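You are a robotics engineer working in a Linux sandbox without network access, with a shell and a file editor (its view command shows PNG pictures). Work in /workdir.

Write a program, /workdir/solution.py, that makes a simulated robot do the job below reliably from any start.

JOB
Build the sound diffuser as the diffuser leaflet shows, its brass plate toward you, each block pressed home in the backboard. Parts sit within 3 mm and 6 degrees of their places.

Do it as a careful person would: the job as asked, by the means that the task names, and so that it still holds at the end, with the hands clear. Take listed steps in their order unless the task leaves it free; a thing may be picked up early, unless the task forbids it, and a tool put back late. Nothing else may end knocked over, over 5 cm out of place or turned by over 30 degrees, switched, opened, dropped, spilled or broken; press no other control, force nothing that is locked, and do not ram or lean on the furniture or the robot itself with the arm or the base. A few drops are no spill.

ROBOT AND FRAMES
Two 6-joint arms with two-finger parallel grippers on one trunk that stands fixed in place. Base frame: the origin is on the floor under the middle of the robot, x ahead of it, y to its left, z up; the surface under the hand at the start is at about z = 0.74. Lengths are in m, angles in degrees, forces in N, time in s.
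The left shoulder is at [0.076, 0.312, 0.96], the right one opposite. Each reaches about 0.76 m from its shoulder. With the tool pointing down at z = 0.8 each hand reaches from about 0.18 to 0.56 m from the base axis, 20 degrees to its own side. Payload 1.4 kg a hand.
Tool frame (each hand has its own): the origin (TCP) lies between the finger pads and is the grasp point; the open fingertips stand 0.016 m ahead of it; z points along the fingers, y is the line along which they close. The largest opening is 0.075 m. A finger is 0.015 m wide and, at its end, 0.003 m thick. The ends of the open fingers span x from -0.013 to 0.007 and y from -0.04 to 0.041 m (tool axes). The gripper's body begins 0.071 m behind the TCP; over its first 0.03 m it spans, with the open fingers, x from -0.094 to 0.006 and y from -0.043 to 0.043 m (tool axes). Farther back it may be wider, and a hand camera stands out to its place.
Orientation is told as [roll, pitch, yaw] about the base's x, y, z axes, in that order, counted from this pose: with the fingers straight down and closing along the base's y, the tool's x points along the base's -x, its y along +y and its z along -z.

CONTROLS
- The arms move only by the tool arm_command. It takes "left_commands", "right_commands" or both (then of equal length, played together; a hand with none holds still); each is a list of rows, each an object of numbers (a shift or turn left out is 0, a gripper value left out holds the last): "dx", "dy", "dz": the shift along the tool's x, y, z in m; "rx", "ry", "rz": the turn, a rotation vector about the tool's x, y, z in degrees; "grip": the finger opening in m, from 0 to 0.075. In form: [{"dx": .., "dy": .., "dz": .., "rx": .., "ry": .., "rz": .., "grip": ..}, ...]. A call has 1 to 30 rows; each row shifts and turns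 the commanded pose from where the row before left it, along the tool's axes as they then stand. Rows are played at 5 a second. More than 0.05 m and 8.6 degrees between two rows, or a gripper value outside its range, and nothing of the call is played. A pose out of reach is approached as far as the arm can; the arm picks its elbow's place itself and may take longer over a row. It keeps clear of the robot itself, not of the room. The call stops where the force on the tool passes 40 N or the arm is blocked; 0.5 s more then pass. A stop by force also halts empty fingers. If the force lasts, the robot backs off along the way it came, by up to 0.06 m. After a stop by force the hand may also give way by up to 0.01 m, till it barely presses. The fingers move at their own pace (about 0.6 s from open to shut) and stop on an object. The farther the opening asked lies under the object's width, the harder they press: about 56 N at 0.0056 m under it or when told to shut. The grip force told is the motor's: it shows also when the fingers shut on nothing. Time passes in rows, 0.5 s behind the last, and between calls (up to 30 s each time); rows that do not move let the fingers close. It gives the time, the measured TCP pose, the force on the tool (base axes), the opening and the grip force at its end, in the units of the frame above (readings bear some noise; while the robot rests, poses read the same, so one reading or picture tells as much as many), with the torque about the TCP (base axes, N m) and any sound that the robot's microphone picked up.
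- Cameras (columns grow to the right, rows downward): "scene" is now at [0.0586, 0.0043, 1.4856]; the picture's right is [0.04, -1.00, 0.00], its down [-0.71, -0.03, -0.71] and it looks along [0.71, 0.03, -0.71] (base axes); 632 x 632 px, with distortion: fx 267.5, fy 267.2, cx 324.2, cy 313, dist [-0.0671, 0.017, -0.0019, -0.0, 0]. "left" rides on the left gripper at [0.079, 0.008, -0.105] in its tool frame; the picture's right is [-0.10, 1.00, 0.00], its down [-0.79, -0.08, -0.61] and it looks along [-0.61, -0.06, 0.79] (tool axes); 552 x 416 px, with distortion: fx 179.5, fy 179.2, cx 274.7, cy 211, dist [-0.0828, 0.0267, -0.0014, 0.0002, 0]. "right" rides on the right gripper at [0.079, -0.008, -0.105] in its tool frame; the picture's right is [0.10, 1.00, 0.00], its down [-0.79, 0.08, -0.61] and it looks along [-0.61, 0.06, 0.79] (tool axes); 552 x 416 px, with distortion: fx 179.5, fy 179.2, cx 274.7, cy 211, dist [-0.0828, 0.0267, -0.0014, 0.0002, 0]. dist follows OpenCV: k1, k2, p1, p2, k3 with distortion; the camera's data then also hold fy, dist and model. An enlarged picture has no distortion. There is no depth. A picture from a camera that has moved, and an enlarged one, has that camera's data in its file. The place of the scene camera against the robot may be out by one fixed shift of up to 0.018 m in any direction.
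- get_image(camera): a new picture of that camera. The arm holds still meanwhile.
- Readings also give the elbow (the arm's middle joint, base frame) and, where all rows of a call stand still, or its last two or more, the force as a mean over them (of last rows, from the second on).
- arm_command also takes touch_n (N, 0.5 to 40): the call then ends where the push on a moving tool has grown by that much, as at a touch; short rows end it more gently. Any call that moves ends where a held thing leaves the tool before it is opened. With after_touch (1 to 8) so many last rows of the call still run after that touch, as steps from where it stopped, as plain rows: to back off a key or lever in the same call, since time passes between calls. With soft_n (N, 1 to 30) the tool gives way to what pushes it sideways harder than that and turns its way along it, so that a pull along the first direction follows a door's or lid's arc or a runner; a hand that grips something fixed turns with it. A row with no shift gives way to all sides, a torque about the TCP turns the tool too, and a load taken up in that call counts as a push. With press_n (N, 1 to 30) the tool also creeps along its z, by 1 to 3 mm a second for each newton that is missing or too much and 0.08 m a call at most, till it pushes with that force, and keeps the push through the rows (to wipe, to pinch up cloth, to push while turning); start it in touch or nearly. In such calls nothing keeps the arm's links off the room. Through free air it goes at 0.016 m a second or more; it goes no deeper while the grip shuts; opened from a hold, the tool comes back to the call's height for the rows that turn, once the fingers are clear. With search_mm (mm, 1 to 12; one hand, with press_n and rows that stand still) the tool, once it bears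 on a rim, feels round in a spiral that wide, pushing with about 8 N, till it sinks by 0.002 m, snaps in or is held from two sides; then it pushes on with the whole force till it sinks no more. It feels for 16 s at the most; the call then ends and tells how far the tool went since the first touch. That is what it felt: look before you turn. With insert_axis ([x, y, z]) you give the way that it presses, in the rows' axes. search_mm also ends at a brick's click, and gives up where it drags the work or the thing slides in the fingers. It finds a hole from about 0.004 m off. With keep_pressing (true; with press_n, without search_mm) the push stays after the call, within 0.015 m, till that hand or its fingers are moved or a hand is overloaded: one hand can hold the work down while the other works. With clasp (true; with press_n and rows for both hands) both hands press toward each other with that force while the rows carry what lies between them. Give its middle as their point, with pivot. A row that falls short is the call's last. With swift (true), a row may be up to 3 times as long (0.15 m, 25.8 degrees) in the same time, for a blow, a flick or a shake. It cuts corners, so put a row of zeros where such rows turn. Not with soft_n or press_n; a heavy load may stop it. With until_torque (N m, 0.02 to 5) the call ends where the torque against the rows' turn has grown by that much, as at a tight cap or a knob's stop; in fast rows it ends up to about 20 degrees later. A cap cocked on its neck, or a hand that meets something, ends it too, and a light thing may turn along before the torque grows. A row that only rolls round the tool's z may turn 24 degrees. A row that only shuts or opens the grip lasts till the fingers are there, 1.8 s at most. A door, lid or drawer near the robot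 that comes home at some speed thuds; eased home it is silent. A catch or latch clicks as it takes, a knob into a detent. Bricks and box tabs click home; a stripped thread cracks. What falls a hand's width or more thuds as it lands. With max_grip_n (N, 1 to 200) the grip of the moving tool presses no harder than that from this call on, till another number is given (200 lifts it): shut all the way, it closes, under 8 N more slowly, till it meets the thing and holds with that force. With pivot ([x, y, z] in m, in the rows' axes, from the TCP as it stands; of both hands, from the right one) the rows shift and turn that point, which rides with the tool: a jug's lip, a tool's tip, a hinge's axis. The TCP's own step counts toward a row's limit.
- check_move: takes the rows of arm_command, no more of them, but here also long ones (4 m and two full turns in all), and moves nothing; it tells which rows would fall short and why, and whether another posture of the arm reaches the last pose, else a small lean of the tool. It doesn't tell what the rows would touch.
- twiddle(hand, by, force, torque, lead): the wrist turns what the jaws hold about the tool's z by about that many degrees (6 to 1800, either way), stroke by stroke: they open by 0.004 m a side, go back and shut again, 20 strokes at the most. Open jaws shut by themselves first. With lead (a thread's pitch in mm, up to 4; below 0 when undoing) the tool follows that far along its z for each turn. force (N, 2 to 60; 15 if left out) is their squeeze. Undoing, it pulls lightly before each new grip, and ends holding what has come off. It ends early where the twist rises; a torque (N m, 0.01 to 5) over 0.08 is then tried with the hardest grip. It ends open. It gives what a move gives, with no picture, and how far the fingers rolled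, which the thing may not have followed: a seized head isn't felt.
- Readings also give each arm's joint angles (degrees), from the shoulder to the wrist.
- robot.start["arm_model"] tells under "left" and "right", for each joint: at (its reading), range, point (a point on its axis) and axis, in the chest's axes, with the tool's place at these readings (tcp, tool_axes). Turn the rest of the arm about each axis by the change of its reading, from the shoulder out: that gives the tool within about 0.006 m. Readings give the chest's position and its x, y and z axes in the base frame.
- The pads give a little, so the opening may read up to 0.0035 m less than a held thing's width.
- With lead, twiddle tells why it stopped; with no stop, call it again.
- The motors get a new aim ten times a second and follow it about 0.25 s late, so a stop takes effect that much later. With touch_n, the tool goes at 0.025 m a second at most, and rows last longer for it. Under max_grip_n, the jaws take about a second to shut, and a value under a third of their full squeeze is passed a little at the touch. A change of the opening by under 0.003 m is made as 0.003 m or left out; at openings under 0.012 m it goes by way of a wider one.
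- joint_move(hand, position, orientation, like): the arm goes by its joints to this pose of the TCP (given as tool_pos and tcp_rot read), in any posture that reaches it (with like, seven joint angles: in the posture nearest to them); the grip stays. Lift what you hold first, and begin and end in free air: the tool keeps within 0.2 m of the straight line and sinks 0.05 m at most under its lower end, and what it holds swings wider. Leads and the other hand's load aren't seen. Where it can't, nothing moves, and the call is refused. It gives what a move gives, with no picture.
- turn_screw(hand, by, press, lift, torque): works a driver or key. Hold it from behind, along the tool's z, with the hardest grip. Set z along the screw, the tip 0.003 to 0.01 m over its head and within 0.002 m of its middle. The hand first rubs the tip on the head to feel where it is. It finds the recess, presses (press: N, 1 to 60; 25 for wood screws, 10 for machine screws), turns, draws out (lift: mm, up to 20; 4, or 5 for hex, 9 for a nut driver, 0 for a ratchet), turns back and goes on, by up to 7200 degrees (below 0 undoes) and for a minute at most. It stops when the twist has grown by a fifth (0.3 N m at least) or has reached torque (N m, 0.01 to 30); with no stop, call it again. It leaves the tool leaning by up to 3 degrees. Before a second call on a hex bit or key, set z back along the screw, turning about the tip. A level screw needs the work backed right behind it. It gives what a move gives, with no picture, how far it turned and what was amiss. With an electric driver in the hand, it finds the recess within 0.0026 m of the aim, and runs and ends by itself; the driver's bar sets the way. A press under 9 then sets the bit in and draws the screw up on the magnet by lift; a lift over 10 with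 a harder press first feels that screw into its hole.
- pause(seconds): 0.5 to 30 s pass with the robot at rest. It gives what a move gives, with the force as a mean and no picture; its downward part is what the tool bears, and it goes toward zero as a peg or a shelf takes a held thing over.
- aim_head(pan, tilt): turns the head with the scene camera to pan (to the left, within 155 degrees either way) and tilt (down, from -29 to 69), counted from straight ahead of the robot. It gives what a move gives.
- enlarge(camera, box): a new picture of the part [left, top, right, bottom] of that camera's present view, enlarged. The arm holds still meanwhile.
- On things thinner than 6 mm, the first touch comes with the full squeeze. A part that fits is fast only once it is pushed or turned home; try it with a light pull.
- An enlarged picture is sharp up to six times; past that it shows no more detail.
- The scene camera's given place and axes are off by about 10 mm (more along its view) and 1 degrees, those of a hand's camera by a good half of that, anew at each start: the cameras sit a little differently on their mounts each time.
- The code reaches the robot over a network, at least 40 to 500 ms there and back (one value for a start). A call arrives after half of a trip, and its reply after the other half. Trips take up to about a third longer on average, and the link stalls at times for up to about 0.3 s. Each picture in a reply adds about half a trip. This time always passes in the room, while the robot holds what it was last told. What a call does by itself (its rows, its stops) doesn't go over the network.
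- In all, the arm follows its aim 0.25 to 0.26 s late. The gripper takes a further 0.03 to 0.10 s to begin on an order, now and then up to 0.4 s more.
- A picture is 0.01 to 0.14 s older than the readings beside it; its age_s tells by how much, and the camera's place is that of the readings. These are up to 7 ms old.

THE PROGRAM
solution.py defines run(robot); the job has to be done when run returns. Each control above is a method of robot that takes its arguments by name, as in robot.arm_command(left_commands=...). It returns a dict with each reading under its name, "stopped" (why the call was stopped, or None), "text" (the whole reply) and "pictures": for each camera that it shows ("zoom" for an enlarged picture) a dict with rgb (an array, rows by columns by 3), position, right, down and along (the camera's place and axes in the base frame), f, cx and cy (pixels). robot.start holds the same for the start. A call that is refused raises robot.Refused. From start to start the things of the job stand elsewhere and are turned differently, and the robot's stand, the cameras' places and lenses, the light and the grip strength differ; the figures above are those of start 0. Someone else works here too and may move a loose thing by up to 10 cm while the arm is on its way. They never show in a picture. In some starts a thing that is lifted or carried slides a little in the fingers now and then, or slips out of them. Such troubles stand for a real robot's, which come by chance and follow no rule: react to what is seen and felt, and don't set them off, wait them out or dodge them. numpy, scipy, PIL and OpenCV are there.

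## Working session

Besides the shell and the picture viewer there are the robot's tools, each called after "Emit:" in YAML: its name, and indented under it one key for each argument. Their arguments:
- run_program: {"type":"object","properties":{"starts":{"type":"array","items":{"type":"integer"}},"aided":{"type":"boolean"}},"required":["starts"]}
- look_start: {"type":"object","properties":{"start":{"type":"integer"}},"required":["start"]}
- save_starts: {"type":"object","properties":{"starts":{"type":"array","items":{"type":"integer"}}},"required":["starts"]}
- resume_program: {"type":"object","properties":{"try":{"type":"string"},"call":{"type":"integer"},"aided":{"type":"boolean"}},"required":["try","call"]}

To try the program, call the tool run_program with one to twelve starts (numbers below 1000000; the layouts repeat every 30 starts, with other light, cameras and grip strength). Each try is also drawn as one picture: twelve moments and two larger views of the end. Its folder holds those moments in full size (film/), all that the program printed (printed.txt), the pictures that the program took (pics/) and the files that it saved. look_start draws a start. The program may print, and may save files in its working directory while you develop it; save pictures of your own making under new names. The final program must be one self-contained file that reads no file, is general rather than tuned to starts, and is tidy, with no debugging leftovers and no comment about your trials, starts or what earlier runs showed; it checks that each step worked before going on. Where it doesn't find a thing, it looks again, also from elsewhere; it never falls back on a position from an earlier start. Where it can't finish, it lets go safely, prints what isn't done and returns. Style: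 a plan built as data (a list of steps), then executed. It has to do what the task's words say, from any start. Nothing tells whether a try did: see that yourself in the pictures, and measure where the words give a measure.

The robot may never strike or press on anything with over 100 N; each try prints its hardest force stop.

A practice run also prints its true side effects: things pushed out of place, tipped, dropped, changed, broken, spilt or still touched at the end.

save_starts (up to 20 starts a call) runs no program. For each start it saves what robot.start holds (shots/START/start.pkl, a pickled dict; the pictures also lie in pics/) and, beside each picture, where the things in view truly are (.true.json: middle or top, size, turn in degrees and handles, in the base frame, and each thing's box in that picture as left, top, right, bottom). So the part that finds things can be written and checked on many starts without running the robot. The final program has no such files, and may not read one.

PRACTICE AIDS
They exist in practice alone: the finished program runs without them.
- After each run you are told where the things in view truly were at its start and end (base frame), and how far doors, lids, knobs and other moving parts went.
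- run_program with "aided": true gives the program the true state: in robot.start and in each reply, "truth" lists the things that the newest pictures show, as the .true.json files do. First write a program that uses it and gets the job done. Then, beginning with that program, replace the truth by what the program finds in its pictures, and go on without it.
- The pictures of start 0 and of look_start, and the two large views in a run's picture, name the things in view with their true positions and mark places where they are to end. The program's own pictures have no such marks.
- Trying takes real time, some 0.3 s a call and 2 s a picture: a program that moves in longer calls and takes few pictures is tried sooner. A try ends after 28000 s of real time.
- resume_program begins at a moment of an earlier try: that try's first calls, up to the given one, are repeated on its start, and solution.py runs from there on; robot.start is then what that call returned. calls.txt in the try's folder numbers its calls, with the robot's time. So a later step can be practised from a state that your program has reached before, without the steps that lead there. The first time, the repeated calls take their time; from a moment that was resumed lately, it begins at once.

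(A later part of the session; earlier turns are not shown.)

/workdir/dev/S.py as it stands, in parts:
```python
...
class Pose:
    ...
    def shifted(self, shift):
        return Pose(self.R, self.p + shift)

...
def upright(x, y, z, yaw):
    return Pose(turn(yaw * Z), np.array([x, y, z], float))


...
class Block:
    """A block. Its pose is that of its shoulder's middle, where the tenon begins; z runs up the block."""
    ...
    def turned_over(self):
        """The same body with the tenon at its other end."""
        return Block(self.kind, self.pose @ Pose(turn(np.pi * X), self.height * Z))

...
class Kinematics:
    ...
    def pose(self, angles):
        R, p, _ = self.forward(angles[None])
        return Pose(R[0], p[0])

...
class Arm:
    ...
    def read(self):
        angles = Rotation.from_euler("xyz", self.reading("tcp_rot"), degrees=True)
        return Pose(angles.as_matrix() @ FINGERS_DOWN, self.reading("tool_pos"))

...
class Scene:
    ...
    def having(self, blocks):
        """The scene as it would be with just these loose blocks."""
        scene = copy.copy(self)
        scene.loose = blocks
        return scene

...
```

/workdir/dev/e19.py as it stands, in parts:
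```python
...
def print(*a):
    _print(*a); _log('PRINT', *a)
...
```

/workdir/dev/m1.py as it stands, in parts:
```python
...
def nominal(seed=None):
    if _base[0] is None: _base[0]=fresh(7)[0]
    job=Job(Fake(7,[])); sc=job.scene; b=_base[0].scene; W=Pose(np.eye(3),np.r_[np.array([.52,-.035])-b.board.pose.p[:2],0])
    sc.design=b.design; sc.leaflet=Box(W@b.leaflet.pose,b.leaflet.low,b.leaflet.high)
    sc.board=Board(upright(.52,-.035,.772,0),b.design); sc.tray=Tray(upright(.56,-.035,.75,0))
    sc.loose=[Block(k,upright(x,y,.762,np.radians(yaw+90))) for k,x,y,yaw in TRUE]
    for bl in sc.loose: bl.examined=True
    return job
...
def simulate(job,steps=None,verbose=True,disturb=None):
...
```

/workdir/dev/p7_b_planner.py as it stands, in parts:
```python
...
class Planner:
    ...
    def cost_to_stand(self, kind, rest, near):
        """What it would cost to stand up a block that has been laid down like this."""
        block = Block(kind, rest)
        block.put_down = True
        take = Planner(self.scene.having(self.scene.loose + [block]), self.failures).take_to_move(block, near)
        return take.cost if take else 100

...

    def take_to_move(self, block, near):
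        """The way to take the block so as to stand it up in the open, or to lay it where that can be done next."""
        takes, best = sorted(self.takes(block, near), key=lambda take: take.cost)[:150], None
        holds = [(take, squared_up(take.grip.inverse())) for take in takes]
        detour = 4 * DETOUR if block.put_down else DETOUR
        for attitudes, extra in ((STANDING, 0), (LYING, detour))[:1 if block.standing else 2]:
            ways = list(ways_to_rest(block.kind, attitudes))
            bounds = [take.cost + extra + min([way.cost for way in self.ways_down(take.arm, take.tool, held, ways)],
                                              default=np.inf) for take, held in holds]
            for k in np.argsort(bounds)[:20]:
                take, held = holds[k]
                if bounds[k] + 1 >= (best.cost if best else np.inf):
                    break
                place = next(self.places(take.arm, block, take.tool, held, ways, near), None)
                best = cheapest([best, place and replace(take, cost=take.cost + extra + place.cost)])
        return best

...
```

Emit:
run_program:
  starts: [2,7,14,19]
  aided: true

```text
start 2: the program ran to its end; ended at 532 s after 280 calls; force stops 0; side effects: none; picture: runs/039_start2/film.png
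truly, at the start (base frame, m): short block middle [0.45, 0.22, 0.768], turned -93.0 degrees; tall block middle [0.61, -0.29, 0.793], turned -93.0 degrees; medium block middle [0.53, -0.215, 0.781], turned -91.0 degrees; tall block middle [0.51, 0.295, 0.793], turned -90.0 degrees; short block middle [0.45, -0.215, 0.768], turned -89.0 degrees; medium block middle [0.45, 0.145, 0.781], turned -83.0 degrees; extra tall block middle [0.53, 0.22, 0.806], turned -86.0 degrees; short block middle [0.53, 0.145, 0.768], turned -88.0 degrees; extra tall block middle [0.51, -0.365, 0.806], turned -83.0 degrees; tall block middle [0.45, -0.29, 0.793], turned -94.0 degrees; short block middle [0.61, 0.145, 0.768], turned -95.0 degrees; extra tall block middle [0.61, 0.22, 0.806], turned -88.0 degrees; medium block middle [0.61, -0.215, 0.781], turned -96.0 degrees; tall block middle [0.53, -0.29, 0.793], turned -97.0 degrees; diffuser backboard middle [0.52, -0.035, 0.761], turned -90.0 degrees; diffuser tray middle [0.56, -0.035, 0.751], turned -90.0 degrees
truly, at the end (base frame, m): short block middle [0.45, 0.22, 0.768], turned -93.0 degrees; tall block middle [0.61, -0.29, 0.793], turned -93.0 degrees; medium block middle [0.53, -0.215, 0.781], turned -91.0 degrees; tall block middle [0.561, 0.049, 0.804], turned -90.0 degrees; short block middle [0.45, -0.215, 0.768], turned -89.0 degrees; medium block middle [0.45, 0.145, 0.781], turned -83.0 degrees; extra tall block middle [0.561, -0.035, 0.816], turned -89.0 degrees; short block middle [0.53, 0.145, 0.768], turned -88.0 degrees; extra tall block middle [0.51, -0.365, 0.806], turned -83.0 degrees; tall block middle [0.45, -0.29, 0.793], turned -94.0 degrees; short block middle [0.561, 0.007, 0.779], turned -90.0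 degrees; extra tall block middle [0.519, 0.007, 0.816], turned -89.0 degrees; medium block middle [0.562, -0.077, 0.791], turned 0.0 degrees; tall block middle [0.53, -0.29, 0.793], turned -97.0 degrees; reel deck zero button middle [0.258, 0.625, 0.894], slid to -0.0 (shut 0.0, open 0.002); reel deck stop button middle [0.216, 0.625, 0.894], slid to -0.0 (shut 0.0, open 0.002)
truly, parts that move: reel deck zero button slides from 0 (shut) to 2 (open) mm: -0 at the start, -0 to -0 on the way, -0 at the end; reel deck stop button slides from 0 (shut) to 2 (open) mm: -0 at the start, -0 to -0 on the way, -0 at the end
Seat the short block of row 1, column 2: injected drop
Seat the medium block of row 1, column 4: injected drop
Seat the tall block of row 1, column 1: injected drop
Seat the tall block of row 1, column 1: injected drop
The diffuser is built.

start 7: the program ran to its end; ended at 456 s after 242 calls; force stops 0; side effects: none; picture: runs/039_start7/film.png
truly, at the start (base frame, m): short block middle [0.45, 0.22, 0.768], turned -93.0 degrees; tall block middle [0.61, -0.29, 0.793], turned -93.0 degrees; medium block middle [0.53, -0.215, 0.781], turned -91.0 degrees; tall block middle [0.51, 0.295, 0.793], turned -90.0 degrees; short block middle [0.45, -0.215, 0.768], turned -89.0 degrees; medium block middle [0.45, 0.145, 0.781], turned -83.0 degrees; extra tall block middle [0.53, 0.22, 0.806], turned -86.0 degrees; short block middle [0.53, 0.145, 0.768], turned -88.0 degrees; extra tall block middle [0.51, -0.365, 0.806], turned -83.0 degrees; tall block middle [0.45, -0.29, 0.793], turned -94.0 degrees; short block middle [0.61, 0.145, 0.768], turned -95.0 degrees; extra tall block middle [0.61, 0.22, 0.806], turned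 -88.0 degrees; medium block middle [0.61, -0.215, 0.781], turned -96.0 degrees; tall block middle [0.53, -0.29, 0.793], turned -97.0 degrees; reel deck zero button middle [0.258, 0.625, 0.894], slid to -0.0 (shut 0.0, open 0.002); reel deck stop button middle [0.216, 0.625, 0.894], slid to -0.0 (shut 0.0, open 0.002)
truly, at the end (base frame, m): short block middle [0.45, 0.22, 0.768], turned -93.0 degrees; tall block middle [0.61, -0.29, 0.793], turned -93.0 degrees; medium block middle [0.53, -0.215, 0.781], turned -91.0 degrees; tall block middle [0.562, 0.049, 0.804], turned -89.0 degrees; short block middle [0.45, -0.215, 0.768], turned -89.0 degrees; medium block middle [0.45, 0.145, 0.781], turned -83.0 degrees; extra tall block middle [0.52, 0.007, 0.816], turned -89.0 degrees; short block middle [0.53, 0.145, 0.768], turned -88.0 degrees; extra tall block middle [0.51, -0.365, 0.806], turned -83.0 degrees; tall block middle [0.45, -0.29, 0.793], turned -94.0 degrees; extra tall block middle [0.562, -0.035, 0.816], turned -89.0 degrees; medium block middle [0.562, -0.077, 0.791], turned -90.0 degrees; tall block middle [0.53, -0.29, 0.793], turned -97.0 degrees; reel deck zero button middle [0.258, 0.625, 0.894], slid to -0.0 (shut 0.0, open 0.002); reel deck stop button middle [0.216, 0.625, 0.894], slid to -0.0 (shut 0.0, open 0.002); reel deck play button middle [0.174, 0.625, 0.894], slid to -0.0 (shut 0.0, open 0.002)
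truly, parts that move: reel deck zero button slides from 0 (shut) to 2 (open) mm: -0 at the start, -0 to -0 on the way, -0 at the end; reel deck stop button slides from 0 (shut) to 2 (open) mm: -0 at the start, -0 to -0 on the way, -0 at the end; reel deck play button slides from 0 (shut) to 2 (open) mm: -0 at the start, -0 to -0 on the way, -0 at the end
Seat the short block of row 1, column 2: injected drop
Seat the medium block of row 1, column 4: injected drop
Seat the tall block of row 1, column 1: injected drop
Seat the tall block of row 1, column 1: injected drop
Seat the tall block of row 1, column 1: the fingers did not get hold of the tall block
The diffuser is built.

start 14: the program ran to its end; ended at 476 s after 256 calls; force stops 0; side effects: none; picture: runs/039_start14/film.png
truly, at the start (base frame, m): short block middle [0.45, 0.22, 0.768], turned -93.0 degrees; tall block middle [0.61, -0.29, 0.793], turned -93.0 degrees; medium block middle [0.53, -0.215, 0.781], turned -91.0 degrees; tall block middle [0.51, 0.295, 0.793], turned -90.0 degrees; short block middle [0.45, -0.215, 0.768], turned -89.0 degrees; medium block middle [0.45, 0.145, 0.781], turned -83.0 degrees; extra tall block middle [0.53, 0.22, 0.806], turned -86.0 degrees; short block middle [0.53, 0.145, 0.768], turned -88.0 degrees; extra tall block middle [0.51, -0.365, 0.806], turned -83.0 degrees; tall block middle [0.45, -0.29, 0.793], turned -94.0 degrees; short block middle [0.61, 0.145, 0.768], turned -95.0 degrees; extra tall block middle [0.61, 0.22, 0.806], turned -88.0 degrees; medium block middle [0.61, -0.215, 0.781], turned -96.0 degrees; tall block middle [0.53, -0.29, 0.793], turned -97.0 degrees; reel deck zero button middle [0.258, 0.625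, 0.894], slid to -0.0 (shut 0.0, open 0.002); reel deck stop button middle [0.216, 0.625, 0.894], slid to -0.0 (shut 0.0, open 0.002)
truly, at the end (base frame, m): short block middle [0.469, 0.202, 0.768], turned -111.0 degrees; tall block middle [0.61, -0.29, 0.793], turned -93.0 degrees; medium block middle [0.53, -0.215, 0.781], turned -91.0 degrees; tall block middle [0.562, 0.049, 0.804], turned -90.0 degrees; short block middle [0.45, -0.215, 0.768], turned -89.0 degrees; medium block middle [0.45, 0.145, 0.781], turned -85.0 degrees; extra tall block middle [0.52, 0.007, 0.816], turned -89.0 degrees; short block middle [0.562, 0.007, 0.779], turned -90.0 degrees; extra tall block middle [0.51, -0.365, 0.806], turned -83.0 degrees; tall block middle [0.45, -0.29, 0.793], turned -94.0 degrees; short block middle [0.61, 0.145, 0.768], turned -95.0 degrees; extra tall block middle [0.562, -0.035, 0.816], turned -89.0 degrees; medium block middle [0.562, -0.077, 0.791], turned -90.0 degrees; tall block middle [0.53, -0.29, 0.793], turned -97.0 degrees; reel deck zero button middle [0.258, 0.625, 0.894], slid to -0.0 (shut 0.0, open 0.002); reel deck stop button middle [0.216, 0.625, 0.894], slid to -0.0 (shut 0.0, open 0.002)
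truly, parts that move: reel deck zero button slides from 0 (shut) to 2 (open) mm: -0 at the start, -0 to -0 on the way, -0 at the end; reel deck stop button slides from 0 (shut) to 2 (open) mm: -0 at the start, -0 to -0 on the way, -0 at the end
Seat the short block of row 1, column 2: injected drop
Seat the medium block of row 1, column 4: injected drop
Seat the tall block of row 1, column 1: injected drop
Seat the tall block of row 1, column 1: injected drop
The diffuser is built.

start 19: the program ran to its end; ended at 478 s after 267 calls; force stops 0; side effects: none; picture: runs/039_start19/film.png
truly, at the start (base frame, m): short block middle [0.45, 0.22, 0.768], turned -93.0 degrees; tall block middle [0.61, -0.29, 0.793], turned -93.0 degrees; medium block middle [0.53, -0.215, 0.781], turned -91.0 degrees; tall block middle [0.51, 0.295, 0.793], turned -90.0 degrees; short block middle [0.45, -0.215, 0.768], turned -89.0 degrees; medium block middle [0.45, 0.145, 0.781], turned -83.0 degrees; extra tall block middle [0.53, 0.22, 0.806], turned -86.0 degrees; short block middle [0.53, 0.145, 0.768], turned -88.0 degrees; extra tall block middle [0.51, -0.365, 0.806], turned -83.0 degrees; tall block middle [0.45, -0.29, 0.793], turned -94.0 degrees; short block middle [0.61, 0.145, 0.768], turned -95.0 degrees; extra tall block middle [0.61, 0.22, 0.806], turned -88.0 degrees; medium block middle [0.61, -0.215, 0.781], turned -96.0 degrees; tall block middle [0.53, -0.29, 0.793], turned -97.0 degrees; diffuser backboard middle [0.52, -0.035, 0.761], turned -90.0 degrees; diffuser tray middle [0.56, -0.035, 0.751], turned -90.0 degrees
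truly, at the end (base frame, m): short block middle [0.45, 0.22, 0.768], turned -93.0 degrees; tall block middle [0.61, -0.29, 0.793], turned -93.0 degrees; medium block middle [0.53, -0.215, 0.781], turned -91.0 degrees; tall block middle [0.561, 0.049, 0.804], turned -180.0 degrees; short block middle [0.45, -0.215, 0.768], turned -89.0 degrees; medium block middle [0.45, 0.145, 0.781], turned -83.0 degrees; extra tall block middle [0.52, 0.007, 0.816], turned -89.0 degrees; short block middle [0.53, 0.145, 0.768], turned -88.0 degrees; extra tall block middle [0.51, -0.365, 0.806], turned -83.0 degrees; tall block middle [0.45, -0.29, 0.793], turned -94.0 degrees; short block middle [0.562, 0.007, 0.779], turned -90.0 degrees; extra tall block middle [0.562, -0.035, 0.816], turned -89.0 degrees; medium block middle [0.562, -0.077, 0.791], turned -90.0 degrees; tall block middle [0.53, -0.29, 0.793], turned -97.0 degrees; reel deck zero button middle [0.258, 0.625, 0.894], slid to -0.0 (shut 0.0, open 0.002)
truly, parts that move: reel deck zero button slides from 0 (shut) to 2 (open) mm: -0 at the start, -0 to -0 on the way, -0 at the end; reel deck stop button slides from 0 (shut) to 2 (open) mm: -0 at the start, -0 to -0 on the way, -0 at the end
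Seat the short block of row 1, column 2: injected drop
Seat the medium block of row 1, column 4: injected drop
Seat the tall block of row 1, column 1: injected drop
Seat the tall block of row 1, column 1: the tall block has slipped out of the left hand
Seat the extra tall block of row 1, column 3: injected drop
The diffuser is built.
```

```bash
cd /workdir/runs; for s in 2 7 14 19; do echo == $s; grep -h "INJECT\|examine\|PRINT\|choose\|put at\|ODD" 039_start$s/log.txt | cut -c1-230; done
```

```text
== 2
[  17   28.6] choose ('short', (0, 1)) 0.3s left ('s', 623, 150, 762, -2) yaw -2 slant 35 z [0.57, -0.02, -0.82] tib [-5.  0. 23.] open 0.052 cost 5.0 near None
[  24   39.8] INJECT drop
[  25   41.0] PRINT Seat the short block of row 1, column 2: injected drop
[  27   44.9] ODD short block [0.611, 0.143, 0.768] yaw -95.0 tilt 0
[  31   53.2] examine 1.6s ('s', 623, 148, 762, -4)  -> [('s', 624, 148, 762, -5)] 
[  31   53.2] choose ('short', (0, 1)) 0.3s left ('s', 624, 148, 762, -5) yaw -5 slant 35 z [0.57, -0.05, -0.82] tib [-5.  0. 23.] open 0.052 cost 5.0 near None
[  47   76.8] choose ('medium', (0, 3)) 0.3s right ('m', 623, -212, 762, 82) yaw -8 slant 30 z [0.49, -0.07, -0.87] tib [-5.  0. 40.] open 0.052 cost 0.1 near None
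[  56   93.1] INJECT drop
[  57   94.6] PRINT Seat the medium block of row 1, column 4: injected drop
[  59   98.1] ODD medium block [0.622, -0.146, 0.77] yaw -64.0 tilt 90
[  63  106.0] examine 1.7s ('m', 'FALLEN', [634, -135, 770], [0.13, 0.99, 0.0])  -> [('m', 'FALLEN', [636, -133, 769], [0.13, 0.99, 0.03])] 
[  63  106.0] INJECT flip ('m', 'FALLEN', [636, -133, 769], [-0.13, -0.99, -0.03])
[  63  106.0] choose ('medium', (0, 3)) 2.5s right ('m', 'FALLEN', [636, -133, 769], [-0.13, -0.99, -0.03]) yaw -98 slant 23 z [0.29, 0.25, -0.92] tib [-21.3   0.   43.2] open 0.055999999999999994 cost 31.3 near -0.07
[  81  143.7] put at ('m', 375, -90, 752, 0)
[  84  148.3] ODD medium block [0.361, -0.096, 0.771] yaw 176.0 tilt 180
[  84  148.3] examine 1.9s ('m', 375, -90, 752, 0)  -> [('m', 'FALLEN', [373, -91, 765], [-0.0, -0.0, -1.0])] 
[  84  148.3] choose ('medium', (0, 3)) 6.9s right ('m', 'FALLEN', [373, -91, 765], [-0.0, -0.0, -1.0]) yaw -4 slant 55 z [0.82, -0.05, -0.57] tib [ 5.7 -0.  21. ] open 0.055999999999999994 cost 39.4 near -0.07
[  96  186.2] put at ('m', 'FALLEN', [375, -90, 760], [-1.0, 0.0, 0.0])
[  99  189.4] ODD medium block [0.366, -0.092, 0.76] yaw 0.0 tilt 90
[  99  189.4] examine 1.7s ('m', 'FALLEN', [375, -90, 760], [-1.0, 0.0, 0.0])  -> [('m', 'FALLEN', [373, -87, 760], [-1.0, -0.01, 0.0])] 
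[  99  189.4] choose ('medium', (0, 3)) 3.9s right ('m', 'FALLEN', [373, -87, 760], [-1.0, -0.01, 0.0]) yaw 0 slant 45 z [0.71, 0.01, -0.71] tib [ 4.9  0.  42.4] open 0.055999999999999994 cost 5.3 near -0.07
[ 111  214.7] put at ('m', 375, -30, 752, -30)
[ 114  218.7] ODD medium block [0.365, -0.033, 0.771] yaw -30.0 tilt 0
[ 114  218.7] examine 1.6s ('m', 375, -30, 752, -30)  -> [('m', 378, -28, 752, 61)] 
[ 114  218.7] choose ('medium', (0, 3)) 0.3s right ('m', 378, -28, 752, 61) yaw -29 slant 25 z [0.37, -0.21, -0.91] tib [-5.  0. 40.] open 0.052 cost 0.7 near None
[ 130  242.8] choose ('tall', (0, 0)) 0.4s left ('t', 523, 301, 762, 2) yaw 2 slant 30 z [0.5, 0.02, -0.87] tib [-5.  0. 65.] open 0.052 cost 1.0 near None
[ 139  257.7] INJECT drop
[ 140  259.4] PRINT Seat the tall block of row 1, column 1: injected drop
[ 142  261.9] ODD tall block [0.581, 0.286, 0.77] yaw -90.0 tilt 90
[ 146  269.4] examine 1.7s ('t', 'FALLEN', [600, 291, 770], [1.0, -0.0, 0.0])  -> [('t', 'FALLEN', [600, 290, 770], [1.0, -0.01, 0.0])] 
[ 146  269.4] INJECT flip ('t', 'FALLEN', [600, 290, 770], [-1.0, 0.01, -0.0])
[ 146  269.4] choose ('tall', (0, 0)) 15.7s left ('e', 544, 225, 762, 5) yaw 5 slant 25 z [0.42, 0.03, -0.91] tib [-3.   0.  93.8] open 0.055999999999999994 cost 1.2 near 0.45
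[ 153  295.1] INJECT drop
[ 154  296.8] PRINT Seat the tall block of row 1, column 1: injected drop
[ 156  299.3] ODD extra tall block [0.519, 0.235, 0.806] yaw -86.0 tilt 0
[ 160  310.1] examine 1.9s ('e', 531, 240, 762, 4)  -> [('e', 531, 240, 762, 4)] 
[ 162  313.8] examine 1.9s ('t', 'FALLEN', [600, 291, 770], [1.0, 0.01, 0.0])  -> [('t', 'FALLEN', [600, 291, 770], [1.0, -0.0, 0.0])] 
[ 162  313.8] choose ('tall', (0, 0)) 15.8s left ('e', 531, 241, 762, 4) yaw 4 slant 25 z [0.42, 0.03, -0.91] tib [-3.   0.  93.8] open 0.055999999999999994 cost 1.4 near 0.45
[ 174  348.2] put at ('e', 375, 450, 752, 30)
[ 176  350.3] ODD extra tall block [0.365, 0.443, 0.796] yaw -59.0 tilt 0
[ 176  350.3] examine 1.6s ('e', 375, 450, 752, 30)  -> [('e', 377, 447, 752, 31)] 
[ 176  350.3] choose ('tall', (0, 0)) 3.2s left ('t', 'FALLEN', [601, 291, 770], [1.0, 0.0, 0.0]) yaw 0 slant 45 z [0.71, 0.0, -0.71] tib [-4.9  0.   7.6] open 0.055999999999999994 cost 12.0 near 0.05
[ 188  389.8] put at ('t', 'FALLEN', [375, 330, 760], [1.0, 0.0, 0.0])
[ 191  393.2] ODD tall block [0.363, 0.326, 0.76] yaw -90.0 tilt 90
[ 191  393.2] examine 1.6s ('t', 'FALLEN', [375, 330, 760], [1.0, 0.0, 0.0])  -> [('t', 'FALLEN', [382, 331, 760], [1.0, -0.0, 0.0])] 
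[ 191  393.2] choose ('tall', (0, 0)) 3.4s left ('t', 'FALLEN', [382, 331, 760], [1.0, -0.0, 0.0]) yaw -0 slant 25 z [-0.42, 0.0, -0.91] tib [-6.3  0.  15.5] open 0.055999999999999994 cost 7.9 near 0.05
[ 203  416.0] put at ('t', 375, 30, 752, 0)
[ 206  419.4] ODD tall block [0.365, 0.026, 0.783] yaw -89.0 tilt 0
[ 206  419.4] examine 1.8s ('t', 375, 30, 752, 0)  -> [('t', 378, 31, 752, 1)] 
[ 206  419.4] choose ('tall', (0, 0)) 0.4s left ('t', 378, 31, 752, 1) yaw 1 slant 30 z [0.5, 0.01, -0.87] tib [-5.  0. 65.] open 0.052 cost 0.9 near None
[ 225  452.5] choose ('extra tall', (0, 2)) 0.4s left ('e', 378, 447, 752, 32) yaw 32 slant 45 z [0.6, 0.37, -0.71] tib [-5.  0. 90.] open 0.052 cost 8.3 near None
[ 248  487.9] choose ('extra tall', (1, 1)) 0.3s left ('e', 625, 224, 762, 2) yaw 2 slant 40 z [0.64, 0.03, -0.77] tib [-5.  0. 90.] open 0.052 cost 3.5 near None
[ 280  532.0] PRINT The diffuser is built.
== 7
[  17   30.5] choose ('short', (0, 1)) 0.3s left ('s', 631, 133, 762, -2) yaw -2 slant 35 z [0.57, -0.02, -0.82] tib [-5.  0. 23.] open 0.052 cost 6.2 near None
[  24   42.3] INJECT drop
[  25   43.5] PRINT Seat the short block of row 1, column 2: injected drop
[  31   56.3] examine 1.4s ('s', 631, 132, 762, -5)  -> [('s', 632, 131, 762, -5)] 
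[  31   56.3] choose ('short', (0, 1)) 0.3s left ('s', 632, 131, 762, -5) yaw -5 slant 35 z [0.57, -0.05, -0.82] tib [-5.  0. 23.] open 0.052 cost 6.3 near None
[  47   81.7] choose ('medium', (0, 3)) 0.3s right ('m', 628, -229, 762, 82) yaw -8 slant 30 z [0.49, -0.07, -0.87] tib [-5.  0. 40.] open 0.052 cost 0.5 near None
[  56   99.1] INJECT drop
[  57  100.7] PRINT Seat the medium block of row 1, column 4: injected drop
[  59  104.3] ODD medium block [0.606, -0.202, 0.781] yaw -96.0 tilt 0
[  63  112.5] examine 1.6s ('m', 623, -214, 762, -6)  -> [('m', 624, -215, 762, -6)] 
[  63  112.5] choose ('medium', (0, 3)) 0.3s right ('m', 624, -215, 762, -6) yaw -6 slant 30 z [0.5, -0.05, -0.87] tib [-5.  0. 40.] open 0.052 cost 0.4 near None
[  79  136.8] choose ('tall', (0, 0)) 0.4s left ('t', 533, 284, 762, 2) yaw 2 slant 35 z [0.57, 0.02, -0.82] tib [-5.  0. 65.] open 0.052 cost 1.7 near None
[  88  152.8] INJECT drop
[  89  154.6] PRINT Seat the tall block of row 1, column 1: injected drop
[  91  157.4] ODD tall block [0.581, 0.282, 0.77] yaw -91.0 tilt 90
[  95  166.0] examine 2.0s ('t', 'FALLEN', [609, 270, 770], [1.0, -0.03, 0.0])  -> [('t', 'FALLEN', [609, 270, 770], [1.0, -0.03, 0.0])] 
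[  95  166.0] INJECT flip ('t', 'FALLEN', [609, 270, 770], [-1.0, 0.03, -0.0])
[  95  166.0] choose ('tall', (0, 0)) 10.6s left ('e', 552, 208, 762, 4) yaw 4 slant 25 z [0.42, 0.03, -0.91] tib [-3.   0.  93.8] open 0.055999999999999994 cost 1.6 near 0.45
[ 102  188.0] INJECT drop
[ 103  190.3] PRINT Seat the tall block of row 1, column 1: injected drop
[ 105  193.0] ODD extra tall block [0.496, 0.263, 0.806] yaw -86.0 tilt 0
[ 109  201.2] examine 2.1s ('e', 518, 252, 762, 4)  -> [('e', 517, 251, 762, 3)] 
[ 109  201.2] choose ('tall', (0, 0)) 10.8s left ('e', 517, 251, 762, 3) yaw 3 slant 25 z [0.42, 0.03, -0.91] tib [-3.   0.  93.8] open 0.055999999999999994 cost 1.5 near 0.45
[ 121  231.9] put at ('e', 384, 437, 752, 30)
[ 123  234.2] ODD extra tall block [0.363, 0.443, 0.796] yaw -59.0 tilt 0
[ 123  234.2] examine 1.5s ('e', 384, 437, 752, 30)  -> [('e', 387, 433, 752, 31)] 
[ 123  234.2] choose ('tall', (0, 0)) 3.6s left ('t', 'FALLEN', [608, 269, 770], [-1.0, 0.03, -0.0]) yaw -1 slant 45 z [0.71, -0.02, -0.71] tib [ 4.9  0.  67.4] open 0.055999999999999994 cost 5.8 near 0.04
[ 127  245.3] ODD tall block [0.482, 0.278, 0.77] yaw -91.0 tilt 90
[ 129  250.8] PRINT Seat the tall block of row 1, column 1: the fingers did not get hold of the tall block
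[ 137  265.4] examine 2.0s ('t', 'FALLEN', [510, 267, 770], [1.0, -0.03, 0.0])  -> [('t', 'FALLEN', [508, 266, 770], [1.0, -0.03, 0.0])] 
[ 137  265.4] choose ('tall', (0, 0)) 3.2s left ('t', 'FALLEN', [508, 266, 770], [1.0, -0.03, 0.0]) yaw -1 slant 25 z [0.42, -0.01, -0.91] tib [-6.3  0.  59.5] open 0.055999999999999994 cost 9.3 near 0.04
[ 149  302.8] put at ('t', 'FALLEN', [383, 317, 760], [1.0, 0.0, 0.0])
[ 152  305.8] ODD tall block [0.357, 0.327, 0.76] yaw -90.0 tilt 90
[ 152  305.8] examine 1.6s ('t', 'FALLEN', [383, 317, 760], [1.0, 0.0, 0.0])  -> [('t', 'FALLEN', [385, 316, 760], [1.0, -0.01, 0.0])] 
[ 152  305.8] choose ('tall', (0, 0)) 3.7s left ('t', 'FALLEN', [385, 316, 760], [1.0, -0.01, 0.0]) yaw -0 slant 25 z [-0.42, 0.0, -0.91] tib [-6.3  0.  40.5] open 0.055999999999999994 cost 7.5 near 0.04
[ 164  330.8] put at ('t', 380, 17, 752, 0)
[ 166  333.4] ODD tall block [0.365, 0.03, 0.783] yaw -88.0 tilt 0
[ 166  333.4] examine 1.8s ('t', 380, 17, 752, 0)  -> [('t', 384, 20, 752, 1)] 
[ 166  333.4] choose ('tall', (0, 0)) 0.4s left ('t', 384, 20, 752, 1) yaw 1 slant 35 z [0.57, 0.01, -0.82] tib [-5.  0. 65.] open 0.052 cost 1.7 near None
[ 184  362.8] choose ('extra tall', (0, 2)) 0.4s left ('e', 631, 208, 762, 2) yaw 2 slant 50 z [0.77, 0.03, -0.64] tib [-5.  0. 90.] open 0.052 cost 8.9 near None
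[ 211  406.8] choose ('extra tall', (1, 1)) 0.3s left ('e', 387, 431, 752, 30) yaw 30 slant 40 z [0.56, 0.32, -0.77] tib [-5.  0. 90.] open 0.052 cost 5.1 near None
[ 242  456.0] PRINT The diffuser is built.
== 14
[  17   28.5] choose ('short', (0, 1)) 0.3s left ('s', 431, 221, 762, -1) yaw -1 slant 35 z [0.57, -0.01, -0.82] tib [-5.  0. 23.] open 0.052 cost 2.6 near None
[  24   38.3] INJECT drop
[  25   40.0] PRINT Seat the short block of row 1, column 2: injected drop
[  27   42.9] ODD short block [0.469, 0.202, 0.768] yaw -111.0 tilt 0
[  31   50.9] examine 1.6s ('s', 450, 203, 762, 70)  -> [('s', 449, 204, 762, 71)] 
[  31   50.9] choose ('short', (0, 1)) 0.3s left ('s', 511, 147, 762, 3) yaw 3 slant 35 z [0.57, 0.03, -0.82] tib [-5.  0. 23.] open 0.052 cost 3.7 near None
[  47   75.0] choose ('medium', (0, 3)) 0.3s right ('m', 598, -214, 762, 82) yaw -8 slant 30 z [0.5, -0.07, -0.87] tib [-5.  0. 40.] open 0.052 cost 0.9 near None
[  56   91.3] INJECT drop
[  57   92.8] PRINT Seat the medium block of row 1, column 4: injected drop
[  59   96.4] ODD medium block [0.607, -0.205, 0.781] yaw -96.0 tilt 0
[  63  104.4] examine 1.8s ('m', 593, -203, 762, -6)  -> [('m', 594, -202, 762, -6)] 
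[  63  104.4] choose ('medium', (0, 3)) 0.3s right ('m', 594, -202, 762, -6) yaw -6 slant 30 z [0.5, -0.05, -0.87] tib [-5.  0. 40.] open 0.052 cost 1.1 near None
[  79  128.1] choose ('tall', (0, 0)) 0.4s left ('t', 489, 297, 762, 2) yaw 2 slant 30 z [0.5, 0.02, -0.87] tib [-5.  0. 65.] open 0.052 cost 1.3 near None
[  88  142.3] INJECT drop
[  89  144.0] PRINT Seat the tall block of row 1, column 1: injected drop
[  91  146.5] ODD tall block [0.582, 0.278, 0.77] yaw -96.0 tilt 90
[  95  154.5] examine 1.9s ('t', 'FALLEN', [566, 279, 770], [1.0, -0.09, -0.0])  -> [('t', 'FALLEN', [567, 281, 770], [1.0, -0.09, -0.0])] 
[  95  154.5] INJECT flip ('t', 'FALLEN', [567, 281, 770], [-1.0, 0.09, 0.0])
[  95  154.5] choose ('tall', (0, 0)) 10.7s left ('e', 511, 222, 762, 6) yaw 6 slant 25 z [0.42, 0.04, -0.91] tib [-3.   0.  93.8] open 0.055999999999999994 cost 1.3 near 0.45
[ 102  175.8] INJECT drop
[ 103  177.3] PRINT Seat the tall block of row 1, column 1: injected drop
[ 105  179.8] ODD extra tall block [0.525, 0.227, 0.806] yaw -86.0 tilt 0
[ 114  207.5] examine 1.6s ('e', 506, 229, 762, 5)  -> [('e', 506, 229, 762, 6)] 
[ 116  210.9] examine 1.5s ('t', 'FALLEN', [568, 281, 770], [1.0, -0.09, -0.0])  -> [('t', 'FALLEN', [567, 281, 770], [1.0, -0.09, -0.0])] 
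[ 116  210.9] choose ('tall', (0, 0)) 15.5s left ('e', 506, 229, 762, 6) yaw 6 slant 25 z [0.42, 0.04, -0.91] tib [-3.   0.  93.8] open 0.055999999999999994 cost 1.5 near 0.45
[ 128  245.5] put at ('e', 338, 443, 752, 30)
[ 130  247.7] ODD extra tall block [0.362, 0.441, 0.796] yaw -61.0 tilt 0
[ 130  247.7] examine 1.4s ('e', 338, 443, 752, 30)  -> [('e', 339, 440, 752, 30)] 
[ 130  247.7] choose ('tall', (0, 0)) 10.1s left ('e', 591, 224, 762, 2) yaw 2 slant 35 z [0.57, 0.02, -0.82] tib [-4.   0.  55.7] open 0.055999999999999994 cost 4.1 near 0.45
[ 142  278.3] put at ('e', 339, 323, 752, 30)
[ 145  282.2] ODD extra tall block [0.363, 0.319, 0.796] yaw -61.0 tilt 0
[ 145  282.2] examine 1.7s ('e', 339, 323, 752, 30)  -> [('e', 342, 319, 752, 31)] 
[ 145  282.2] choose ('tall', (0, 0)) 3.4s left ('t', 'FALLEN', [567, 281, 770], [1.0, -0.09, -0.0]) yaw -5 slant 25 z [0.42, -0.04, -0.91] tib [-6.3  0.  34.5] open 0.055999999999999994 cost 9.7 near 0.05
[ 157  320.5] put at ('t', 'FALLEN', [344, 23, 760], [1.0, 0.0, 0.0])
[ 160  323.4] ODD tall block [0.354, 0.022, 0.76] yaw -91.0 tilt 90
[ 160  323.4] examine 1.6s ('t', 'FALLEN', [344, 23, 760], [1.0, 0.0, 0.0])  -> [('t', 'FALLEN', [343, 22, 760], [1.0, -0.01, 0.0])] 
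[ 160  323.4] choose ('tall', (0, 0)) 3.4s left ('t', 'FALLEN', [343, 22, 760], [1.0, -0.01, 0.0]) yaw -0 slant 15 z [-0.26, 0.0, -0.97] tib [-6.8  0.  39.3] open 0.055999999999999994 cost 10.8 near 0.05
[ 172  346.9] put at ('t', 344, 23, 752, -30)
[ 175  351.4] ODD tall block [0.364, 0.02, 0.783] yaw -121.0 tilt 0
[ 175  351.4] examine 1.7s ('t', 344, 23, 752, -30)  -> [('t', 348, 19, 752, 60)] 
[ 175  351.4] choose ('tall', (0, 0)) 0.4s left ('t', 348, 19, 752, 60) yaw -30 slant 30 z [0.43, -0.25, -0.87] tib [-5.  0. 65.] open 0.052 cost 2.2 near None
[ 199  391.1] choose ('extra tall', (0, 2)) 0.4s left ('e', 342, 319, 752, 31) yaw 31 slant 45 z [0.61, 0.36, -0.71] tib [-5.  0. 90.] open 0.052 cost 8.3 near None
[ 225  430.2] choose ('extra tall', (1, 1)) 0.3s left ('e', 339, 441, 752, 30) yaw 30 slant 40 z [0.56, 0.32, -0.77] tib [-5.  0. 90.] open 0.052 cost 4.6 near None
[ 256  476.1] PRINT The diffuser is built.
== 19
[  17   28.2] choose ('short', (0, 1)) 0.3s left ('s', 597, 125, 762, -2) yaw -2 slant 35 z [0.57, -0.02, -0.82] tib [-5.  0. 23.] open 0.052 cost 5.1 near None
[  24   39.1] INJECT drop
[  25   40.1] PRINT Seat the short block of row 1, column 2: injected drop
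[  27   44.0] ODD short block [0.608, 0.145, 0.768] yaw -95.0 tilt 0
[  31   52.8] examine 1.5s ('s', 594, 125, 762, -5)  -> [('s', 596, 125, 762, -6)] 
[  31   52.8] choose ('short', (0, 1)) 0.3s left ('s', 596, 125, 762, -6) yaw -6 slant 35 z [0.57, -0.06, -0.82] tib [-5.  0. 23.] open 0.052 cost 7.7 near None
[  48   81.6] choose ('medium', (0, 3)) 0.3s right ('m', 597, -237, 762, -7) yaw -7 slant 30 z [0.5, -0.06, -0.87] tib [-5.  0. 40.] open 0.052 cost 0.4 near None
[  57   97.9] INJECT drop
[  58   99.3] PRINT Seat the medium block of row 1, column 4: injected drop
[  60  102.5] ODD medium block [0.605, -0.196, 0.781] yaw -95.0 tilt 0
[  64  110.3] examine 2.0s ('m', 590, -216, 762, -6)  -> [('m', 592, -216, 762, -6)] 
[  64  110.3] choose ('medium', (0, 3)) 0.3s right ('m', 592, -216, 762, -6) yaw -6 slant 30 z [0.5, -0.05, -0.87] tib [-5.  0. 40.] open 0.052 cost 0.6 near None
[  81  139.0] choose ('tall', (0, 0)) 0.4s left ('t', 498, 276, 762, 1) yaw 1 slant 30 z [0.5, 0.01, -0.87] tib [-5.  0. 65.] open 0.052 cost 1.2 near None
[  90  153.1] INJECT drop
[  91  154.7] PRINT Seat the tall block of row 1, column 1: injected drop
[  93  157.2] ODD tall block [0.558, 0.331, 0.779] yaw -90.0 tilt 79
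[  97  164.8] examine 2.0s ('t', 'FALLEN', [553, 311, 770], [0.71, 0.7, 0.0])  -> [('t', 'FALLEN', [552, 315, 780], [0.64, 0.73, 0.23])] 
[  97  164.8] choose ('tall', (0, 0)) 3.4s left ('t', 'FALLEN', [552, 315, 780], [0.64, 0.73, 0.23]) yaw 51 slant 30 z [0.19, 0.46, -0.87] tib [-6.8 -0.  35.7] open 0.074 cost 12.7 near 0.03
[ 109  201.2] put at ('t', 'FALLEN', [349, 306, 760], [1.0, 0.0, 0.0])
[ 112  203.7] ODD tall block [0.355, 0.323, 0.76] yaw -180.0 tilt 90
[ 112  203.7] examine 1.9s ('t', 'FALLEN', [349, 306, 760], [1.0, 0.0, 0.0])  -> [('t', 'FALLEN', [351, 305, 760], [1.0, -0.01, 0.0])] 
[ 112  203.7] INJECT flip ('t', 'FALLEN', [351, 305, 760], [-1.0, 0.01, -0.0])
[ 112  203.7] choose ('tall', (0, 0)) 4.1s left ('t', 'FALLEN', [351, 305, 760], [-1.0, 0.01, -0.0]) yaw -0 slant 45 z [0.71, -0.0, -0.71] tib [ 4.9  0.  42.4] open 0.055999999999999994 cost 7.5 near 0.03
[ 124  228.7] put at ('t', 348, 66, 752, 90)
[ 127  234.2] ODD tall block [0.364, 0.084, 0.783] yaw 90.0 tilt 180
[ 127  234.2] examine 1.6s ('t', 348, 66, 752, 90)  -> [('t', 'FALLEN', [352, 66, 777], [-0.0, -0.0, -1.0])] 
[ 127  234.2] choose ('tall', (0, 0)) 6.3s left ('t', 'FALLEN', [352, 66, 777], [-0.0, -0.0, -1.0]) yaw 90 slant 45 z [-0.0, -0.71, -0.71] tib [-4.9 -0.  32.6] open 0.055999999999999994 cost 40.6 near 0.03
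[ 139  276.7] put at ('t', 'FALLEN', [349, 306, 760], [1.0, 0.0, 0.0])
[ 142  280.0] ODD tall block [0.361, 0.324, 0.76] yaw -179.0 tilt 90
[ 142  280.0] examine 2.0s ('t', 'FALLEN', [349, 306, 760], [1.0, 0.0, 0.0])  -> [('t', 'FALLEN', [356, 306, 760], [1.0, 0.0, 0.0])] 
[ 142  280.0] choose ('tall', (0, 0)) 3.3s left ('t', 'FALLEN', [356, 306, 760], [1.0, 0.0, 0.0]) yaw 0 slant 25 z [-0.42, -0.0, -0.91] tib [-6.3  0.  15.5] open 0.055999999999999994 cost 8.2 near 0.03
[ 154  303.8] put at ('t', 347, 6, 752, 30)
[ 157  308.1] ODD tall block [0.362, 0.023, 0.783] yaw -150.0 tilt 0
[ 157  308.1] examine 1.7s ('t', 347, 6, 752, 30)  -> [('t', 349, 4, 752, 30)] 
[ 157  308.1] choose ('tall', (0, 0)) 0.4s left ('t', 349, 4, 752, 30) yaw 30 slant 30 z [0.43, 0.25, -0.87] tib [-5.  0. 65.] open 0.052 cost 2.3 near None
[ 165  321.5] PRINT Seat the tall block of row 1, column 1: the tall block has slipped out of the left hand
[ 168  326.6] ODD tall block [0.462, 0.03, 0.815] yaw -164.0 tilt 0
[ 172  335.0] examine 2.2s ('t', 450, 11, 784, 15)  -> [('t', 450, 11, 784, 15)] 
[ 172  335.0] choose ('tall', (0, 0)) 0.2s left ('t', 450, 11, 784, 15) yaw 15 slant 30 z [0.48, 0.13, -0.87] tib [-5.  0. 65.] open 0.052 cost 1.5 near None
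[ 191  366.1] choose ('extra tall', (0, 2)) 0.3s left ('e', 519, 201, 762, 4) yaw 4 slant 45 z [0.71, 0.05, -0.71] tib [-5.  0. 90.] open 0.052 cost 7.3 near None
[ 199  376.0] INJECT drop
[ 200  377.4] PRINT Seat the extra tall block of row 1, column 3: injected drop
[ 202  380.4] ODD extra tall block [0.534, 0.21, 0.806] yaw -86.0 tilt 0
[ 206  388.0] examine 1.8s ('e', 522, 191, 762, 3)  -> [('e', 523, 191, 762, 3)] 
[ 206  388.0] choose ('extra tall', (0, 2)) 0.3s left ('e', 598, 200, 762, 1) yaw 1 slant 45 z [0.71, 0.01, -0.71] tib [-5.  0. 90.] open 0.052 cost 7.3 near None
[ 235  432.4] choose ('extra tall', (1, 1)) 0.3s left ('e', 522, 191, 762, 4) yaw 4 slant 40 z [0.64, 0.04, -0.77] tib [-5.  0. 90.] open 0.052 cost 3.6 near None
[ 267  477.6] PRINT The diffuser is built.
```

```bash
cd /workdir/dev; export OMP_NUM_THREADS=1 OPENBLAS_NUM_THREADS=1; cat m7.py | head -30; ls ../shots | head -30 | tr '\n' ' '
```

```text
from m1 import *
import sys
for name,mid,axis,n in (('026/10',(.598,-.174),4,13),('left flush',(.53,.105),0,13),('behind',(.62,-.03),90,12),('behind2',(.62,-.03),90,5),('far',(.67,-.25),90,13),('far',(.67,.25),0,8),('front',(.42,-.03),90,13)):
    job=nominal(); sc=job.scene; pl=job.planner
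    order=[(kind,cell) for kind in HEIGHTS for cell in sorted(sc.design) if sc.design[cell]==kind]
    simulate(job,steps=n); kind,cell=order[n]; b=pl.take_for(kind,cell).block
    R=turn(np.radians(axis)*Z)@turn(np.pi/2*Y); b.pose=grounded(kind,Pose(R,-R[:,2]*b.height/2)).shifted(np.r_[mid,FLOOR_Z])
    for it in range(4):
        t0=time.process_time(); t=pl.next_take(kind,cell)
        print(name,B(b),t and (t.arm.hand,B(t.block),T(t.tool),round(t.cost,1),t.near,t.opening),f'{time.process_time()-t0:.1f}s',flush=True)
        break
        b.pose=b.pose.shifted(t.drag)
0 1 10 11 12 13 14 15 16 17 18 19 2 20 21 22 23 24 25 26 27 28 29 3 4 5 6 7 8 9 
```

```bash
cd /workdir/dev; export OMP_NUM_THREADS=1 OPENBLAS_NUM_THREADS=1; cat m1.py | head -60
```

```text
"""offline planner scenarios"""
from g1 import *
_base=[None]
def nominal(seed=None):
    if _base[0] is None: _base[0]=fresh(7)[0]
    job=Job(Fake(7,[])); sc=job.scene; b=_base[0].scene; W=Pose(np.eye(3),np.r_[np.array([.52,-.035])-b.board.pose.p[:2],0])
    sc.design=b.design; sc.leaflet=Box(W@b.leaflet.pose,b.leaflet.low,b.leaflet.high)
    sc.board=Board(upright(.52,-.035,.772,0),b.design); sc.tray=Tray(upright(.56,-.035,.75,0))
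    sc.loose=[Block(k,upright(x,y,.762,np.radians(yaw+90))) for k,x,y,yaw in TRUE]
    for bl in sc.loose: bl.examined=True
    return job
def B(b): return f"{b.kind[0]}({b.middle[0]*1e3:.0f},{b.middle[1]*1e3:.0f})"+('' if b.standing else f" lying z={np.round(b.pose.R[:,2],2).tolist()}")
def T(t): return f"yaw {np.degrees(t.yaw):.0f} slant {slant(t):.0f}{'-' if t.R[0,2]<0 else ''}"
def simulate(job,steps=None,verbose=True,disturb=None):
    sc=job.scene; pl=job.planner; moves=0; worst=0; out=[]
    order=[(kind,cell) for kind in HEIGHTS for cell in sorted(sc.design) if sc.design[cell]==kind]
    for n,(kind,cell) in enumerate(order[:steps]):
        if cell in sc.board.seated: continue
        for it in range(8):
            t0=time.process_time(); take=pl.next_take(kind,cell); dt=time.process_time()-t0; worst=max(worst,dt)
            if not take: out.append(f'  {n} {kind} {cell} NO TAKE {dt:.1f}s'); return False,moves,worst,out
            line=f'  {n} {kind} {cell} {take.arm.hand} {B(take.block)} {T(take.tool)} open {take.opening} cost {take.cost:.1f} {dt:.1f}s'
            sc.loose.remove(take.block)
            if take.near is None:
                sc.board.seated[cell]=kind
                if verbose or take.cost>9: out.append(line)
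                break
            arm=take.arm; arm.held=Block(take.block.kind,squared_up(take.grip.inverse())); arm.angles=arm.kinematics.inverse([take.tool])[0][0]
            t0=time.process_time()
            try: place=pl.place_for(arm,take.near)
            except Trouble as t: out.append(line+' -> '+str(t)); return False,moves,worst,out
            nb=Block(take.block.kind,place.rest); nb.put_down=nb.examined=True; sc.loose.append(nb); moves+=1
            out.append(line+f' -> {B(nb)} {T(place.release@arm.held.pose.inverse())} cost {place.cost:.1f} {time.process_time()-t0:.1f}s'); arm.held=None
        else: out.append('  LOOP'); return False,moves,worst,out
    return True,moves,worst,out
if __name__=='__main__':
    job=nominal(); r=simulate(job); print(r[:3]); print('\n'.join(r[3]))
    for arm in job.arms:
        for name,p in (('park',leaning([0.30, 0.40 * arm.side, 1.0], 25)),('c1',leaning([.423-.15,.22*arm.side,OVER_ALL],0)),('c2',leaning([.423-.18,.28*arm.side,OVER_ALL],0)),('c3',leaning([.423-.2,.16*arm.side,OVER_ALL],0)),('c4',leaning([.423-.05,-.035+.17*arm.side,OVER_ALL+.03],10))):
            print(arm.hand,name,arm.strain([p]),Relief([ROBOT_BODY],CLEAR).lift(p.apply(gripper_points(.075,arm.side))))
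```

```bash
cd /workdir/dev; export OMP_NUM_THREADS=1 OPENBLAS_NUM_THREADS=1; cat > u3.py <<'EOF'
from m1 import *
for y,yaw,flip in ((.036,60,1),(.036,0,1),(-.2,30,1),(.3,-30,1),(.03,59,0),(.03,45,0),(-.1,45,0)):
    job=nominal(); sc=job.scene; pl=job.planner
    simulate(job,steps=13); b=sc.loose[0]
    b.pose=upright(.364,y,.752,np.radians(yaw)); b.put_down=True
    if flip: b.pose=b.turned_over().pose.shifted(-.012*Z)
    r=simulate(job); print(y,yaw,flip,r[:3]); print('\n'.join(r[3]),flush=True)
EOF
python3 u3.py
```

```text
0.036 60 1 (True, 2, 5.785277908000001)
  13 extra tall (1, 4) right e(364,36) lying z=[0.0, -0.0, -1.0] yaw -30 slant 55 open 0.055999999999999994 cost 39.0 5.8s -> e(363,-215) lying z=[-1.0, 0.0, 0.0] yaw -0 slant 31- cost 8.4 8.7s
  13 extra tall (1, 4) right e(363,-215) lying z=[-1.0, 0.0, 0.0] yaw -0 slant 45 open 0.055999999999999994 cost 6.0 3.4s -> e(363,-95) yaw -60 slant 45- cost 3.7 0.1s
  13 extra tall (1, 4) right e(363,-95) yaw 30 slant 25 open 0.052 cost 0.5 0.2s
0.036 0 1 (True, 2, 5.878484768000003)
  13 extra tall (1, 4) right e(364,36) lying z=[0.0, -0.0, -1.0] yaw 0 slant 55 open 0.055999999999999994 cost 38.7 5.9s -> e(363,-215) lying z=[-1.0, 0.0, 0.0] yaw 0 slant 31- cost 8.3 8.8s
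  13 extra tall (1, 4) right e(363,-215) lying z=[-1.0, 0.0, 0.0] yaw -0 slant 45 open 0.055999999999999994 cost 6.0 3.4s -> e(363,-95) yaw -60 slant 45- cost 3.7 0.1s
  13 extra tall (1, 4) right e(363,-95) yaw 30 slant 25 open 0.052 cost 0.5 0.2s
-0.2 30 1 (True, 2, 5.428735608000004)
  13 extra tall (1, 4) right e(364,-200) lying z=[0.0, -0.0, -1.0] yaw 30 slant 55 open 0.055999999999999994 cost 39.0 5.4s -> e(363,-215) lying z=[-1.0, 0.0, 0.0] yaw -0 slant 31- cost 8.4 8.7s
  13 extra tall (1, 4) right e(363,-215) lying z=[-1.0, 0.0, 0.0] yaw -0 slant 45 open 0.055999999999999994 cost 6.0 3.3s -> e(363,-95) yaw -60 slant 45- cost 3.7 0.1s
  13 extra tall (1, 4) right e(363,-95) yaw 30 slant 25 open 0.052 cost 0.5 0.2s
0.3 -30 1 (True, 2, 6.9417265879999945)
  13 extra tall (1, 4) right e(364,300) lying z=[-0.0, -0.0, -1.0] yaw 60 slant 55 open 0.055999999999999994 cost 41.0 6.9s -> e(363,-215) lying z=[-1.0, 0.0, 0.0] yaw -0 slant 31- cost 8.7 8.8s
  13 extra tall (1, 4) right e(363,-215) lying z=[-1.0, 0.0, 0.0] yaw -0 slant 45 open 0.055999999999999994 cost 6.0 3.4s -> e(363,-95) yaw -60 slant 45- cost 3.7 0.1s
  13 extra tall (1, 4) right e(363,-95) yaw 30 slant 25 open 0.052 cost 0.5 0.2s
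0.03 59 0 (True, 0, 0.1679106299999944)
  13 extra tall (1, 4) right e(364,30) yaw -31 slant 25 open 0.052 cost 0.6 0.2s
0.03 45 0 (True, 0, 0.16671824000000868)
  13 extra tall (1, 4) right e(364,30) yaw 45 slant 25 open 0.052 cost 1.9 0.2s
-0.1 45 0 (True, 0, 0.16342075000000023)
  13 extra tall (1, 4) right e(364,-100) yaw -45 slant 25 open 0.052 cost 1.9 0.2s
```

```bash
cd /workdir/dev; export OMP_NUM_THREADS=1 OPENBLAS_NUM_THREADS=1
python3 - <<'EOF'
def sub(f,a,b):
    s=open(f).read(); assert s.count(a)==1,(f,a,s.count(a)); open(f,'w').write(s.replace(a,b))
sub('p7_b_planner.py','''        block = Block(kind, rest)
        block.put_down = True
        take = Planner(self.scene.having(self.scene.loose + [block]), self.failures).take_to_move(block, near)
''','''        block = Block(kind, rest)
        planner = Planner(self.scene.having(self.scene.loose + [block]), self.failures)
        take = planner.take_to_move(block, near, directly=True)
''')
sub('p7_b_planner.py','def take_to_move(self, block, near):','def take_to_move(self, block, near, directly=False):')
sub('p7_b_planner.py','[:1 if block.standing else 2]','[:1 if directly or block.standing else 2]')
EOF
./build.sh tail.py; python3 u3.py | head -8; mkdir -p v040; cp p*.py v040/
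```

```text
0.036 60 1 (True, 2, 5.991030018000002)
  13 extra tall (1, 4) right e(364,36) lying z=[0.0, -0.0, -1.0] yaw -30 slant 55 open 0.055999999999999994 cost 39.0 6.0s -> e(363,-215) lying z=[-1.0, 0.0, 0.0] yaw -0 slant 31- cost 8.4 8.6s
  13 extra tall (1, 4) right e(363,-215) lying z=[-1.0, 0.0, 0.0] yaw -0 slant 45 open 0.055999999999999994 cost 6.0 3.4s -> e(363,-95) yaw -60 slant 45- cost 3.7 0.1s
  13 extra tall (1, 4) right e(363,-95) yaw 30 slant 25 open 0.052 cost 0.5 0.2s
0.036 0 1 (True, 2, 5.870437738)
  13 extra tall (1, 4) right e(364,36) lying z=[0.0, -0.0, -1.0] yaw 0 slant 55 open 0.055999999999999994 cost 38.7 5.9s -> e(363,-215) lying z=[-1.0, 0.0, 0.0] yaw 0 slant 31- cost 8.3 8.5s
  13 extra tall (1, 4) right e(363,-215) lying z=[-1.0, 0.0, 0.0] yaw -0 slant 45 open 0.055999999999999994 cost 6.0 3.5s -> e(363,-95) yaw -60 slant 45- cost 3.7 0.1s
  13 extra tall (1, 4) right e(363,-95) yaw 30 slant 25 open 0.052 cost 0.5 0.2s
Traceback (most recent call last):
  File "/workdir/dev/u3.py", line 7, in <module>
    r=simulate(job); print(y,yaw,flip,r[:3]); print('\n'.join(r[3]),flush=True)
                                              ~~~~~^^^^^^^^^^^^^^^^^^^^^^^^^^^^
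BrokenPipeError: [Errno 32] Broken pipe
Exception ignored on flushing sys.stdout:
BrokenPipeError: [Errno 32] Broken pipe
```

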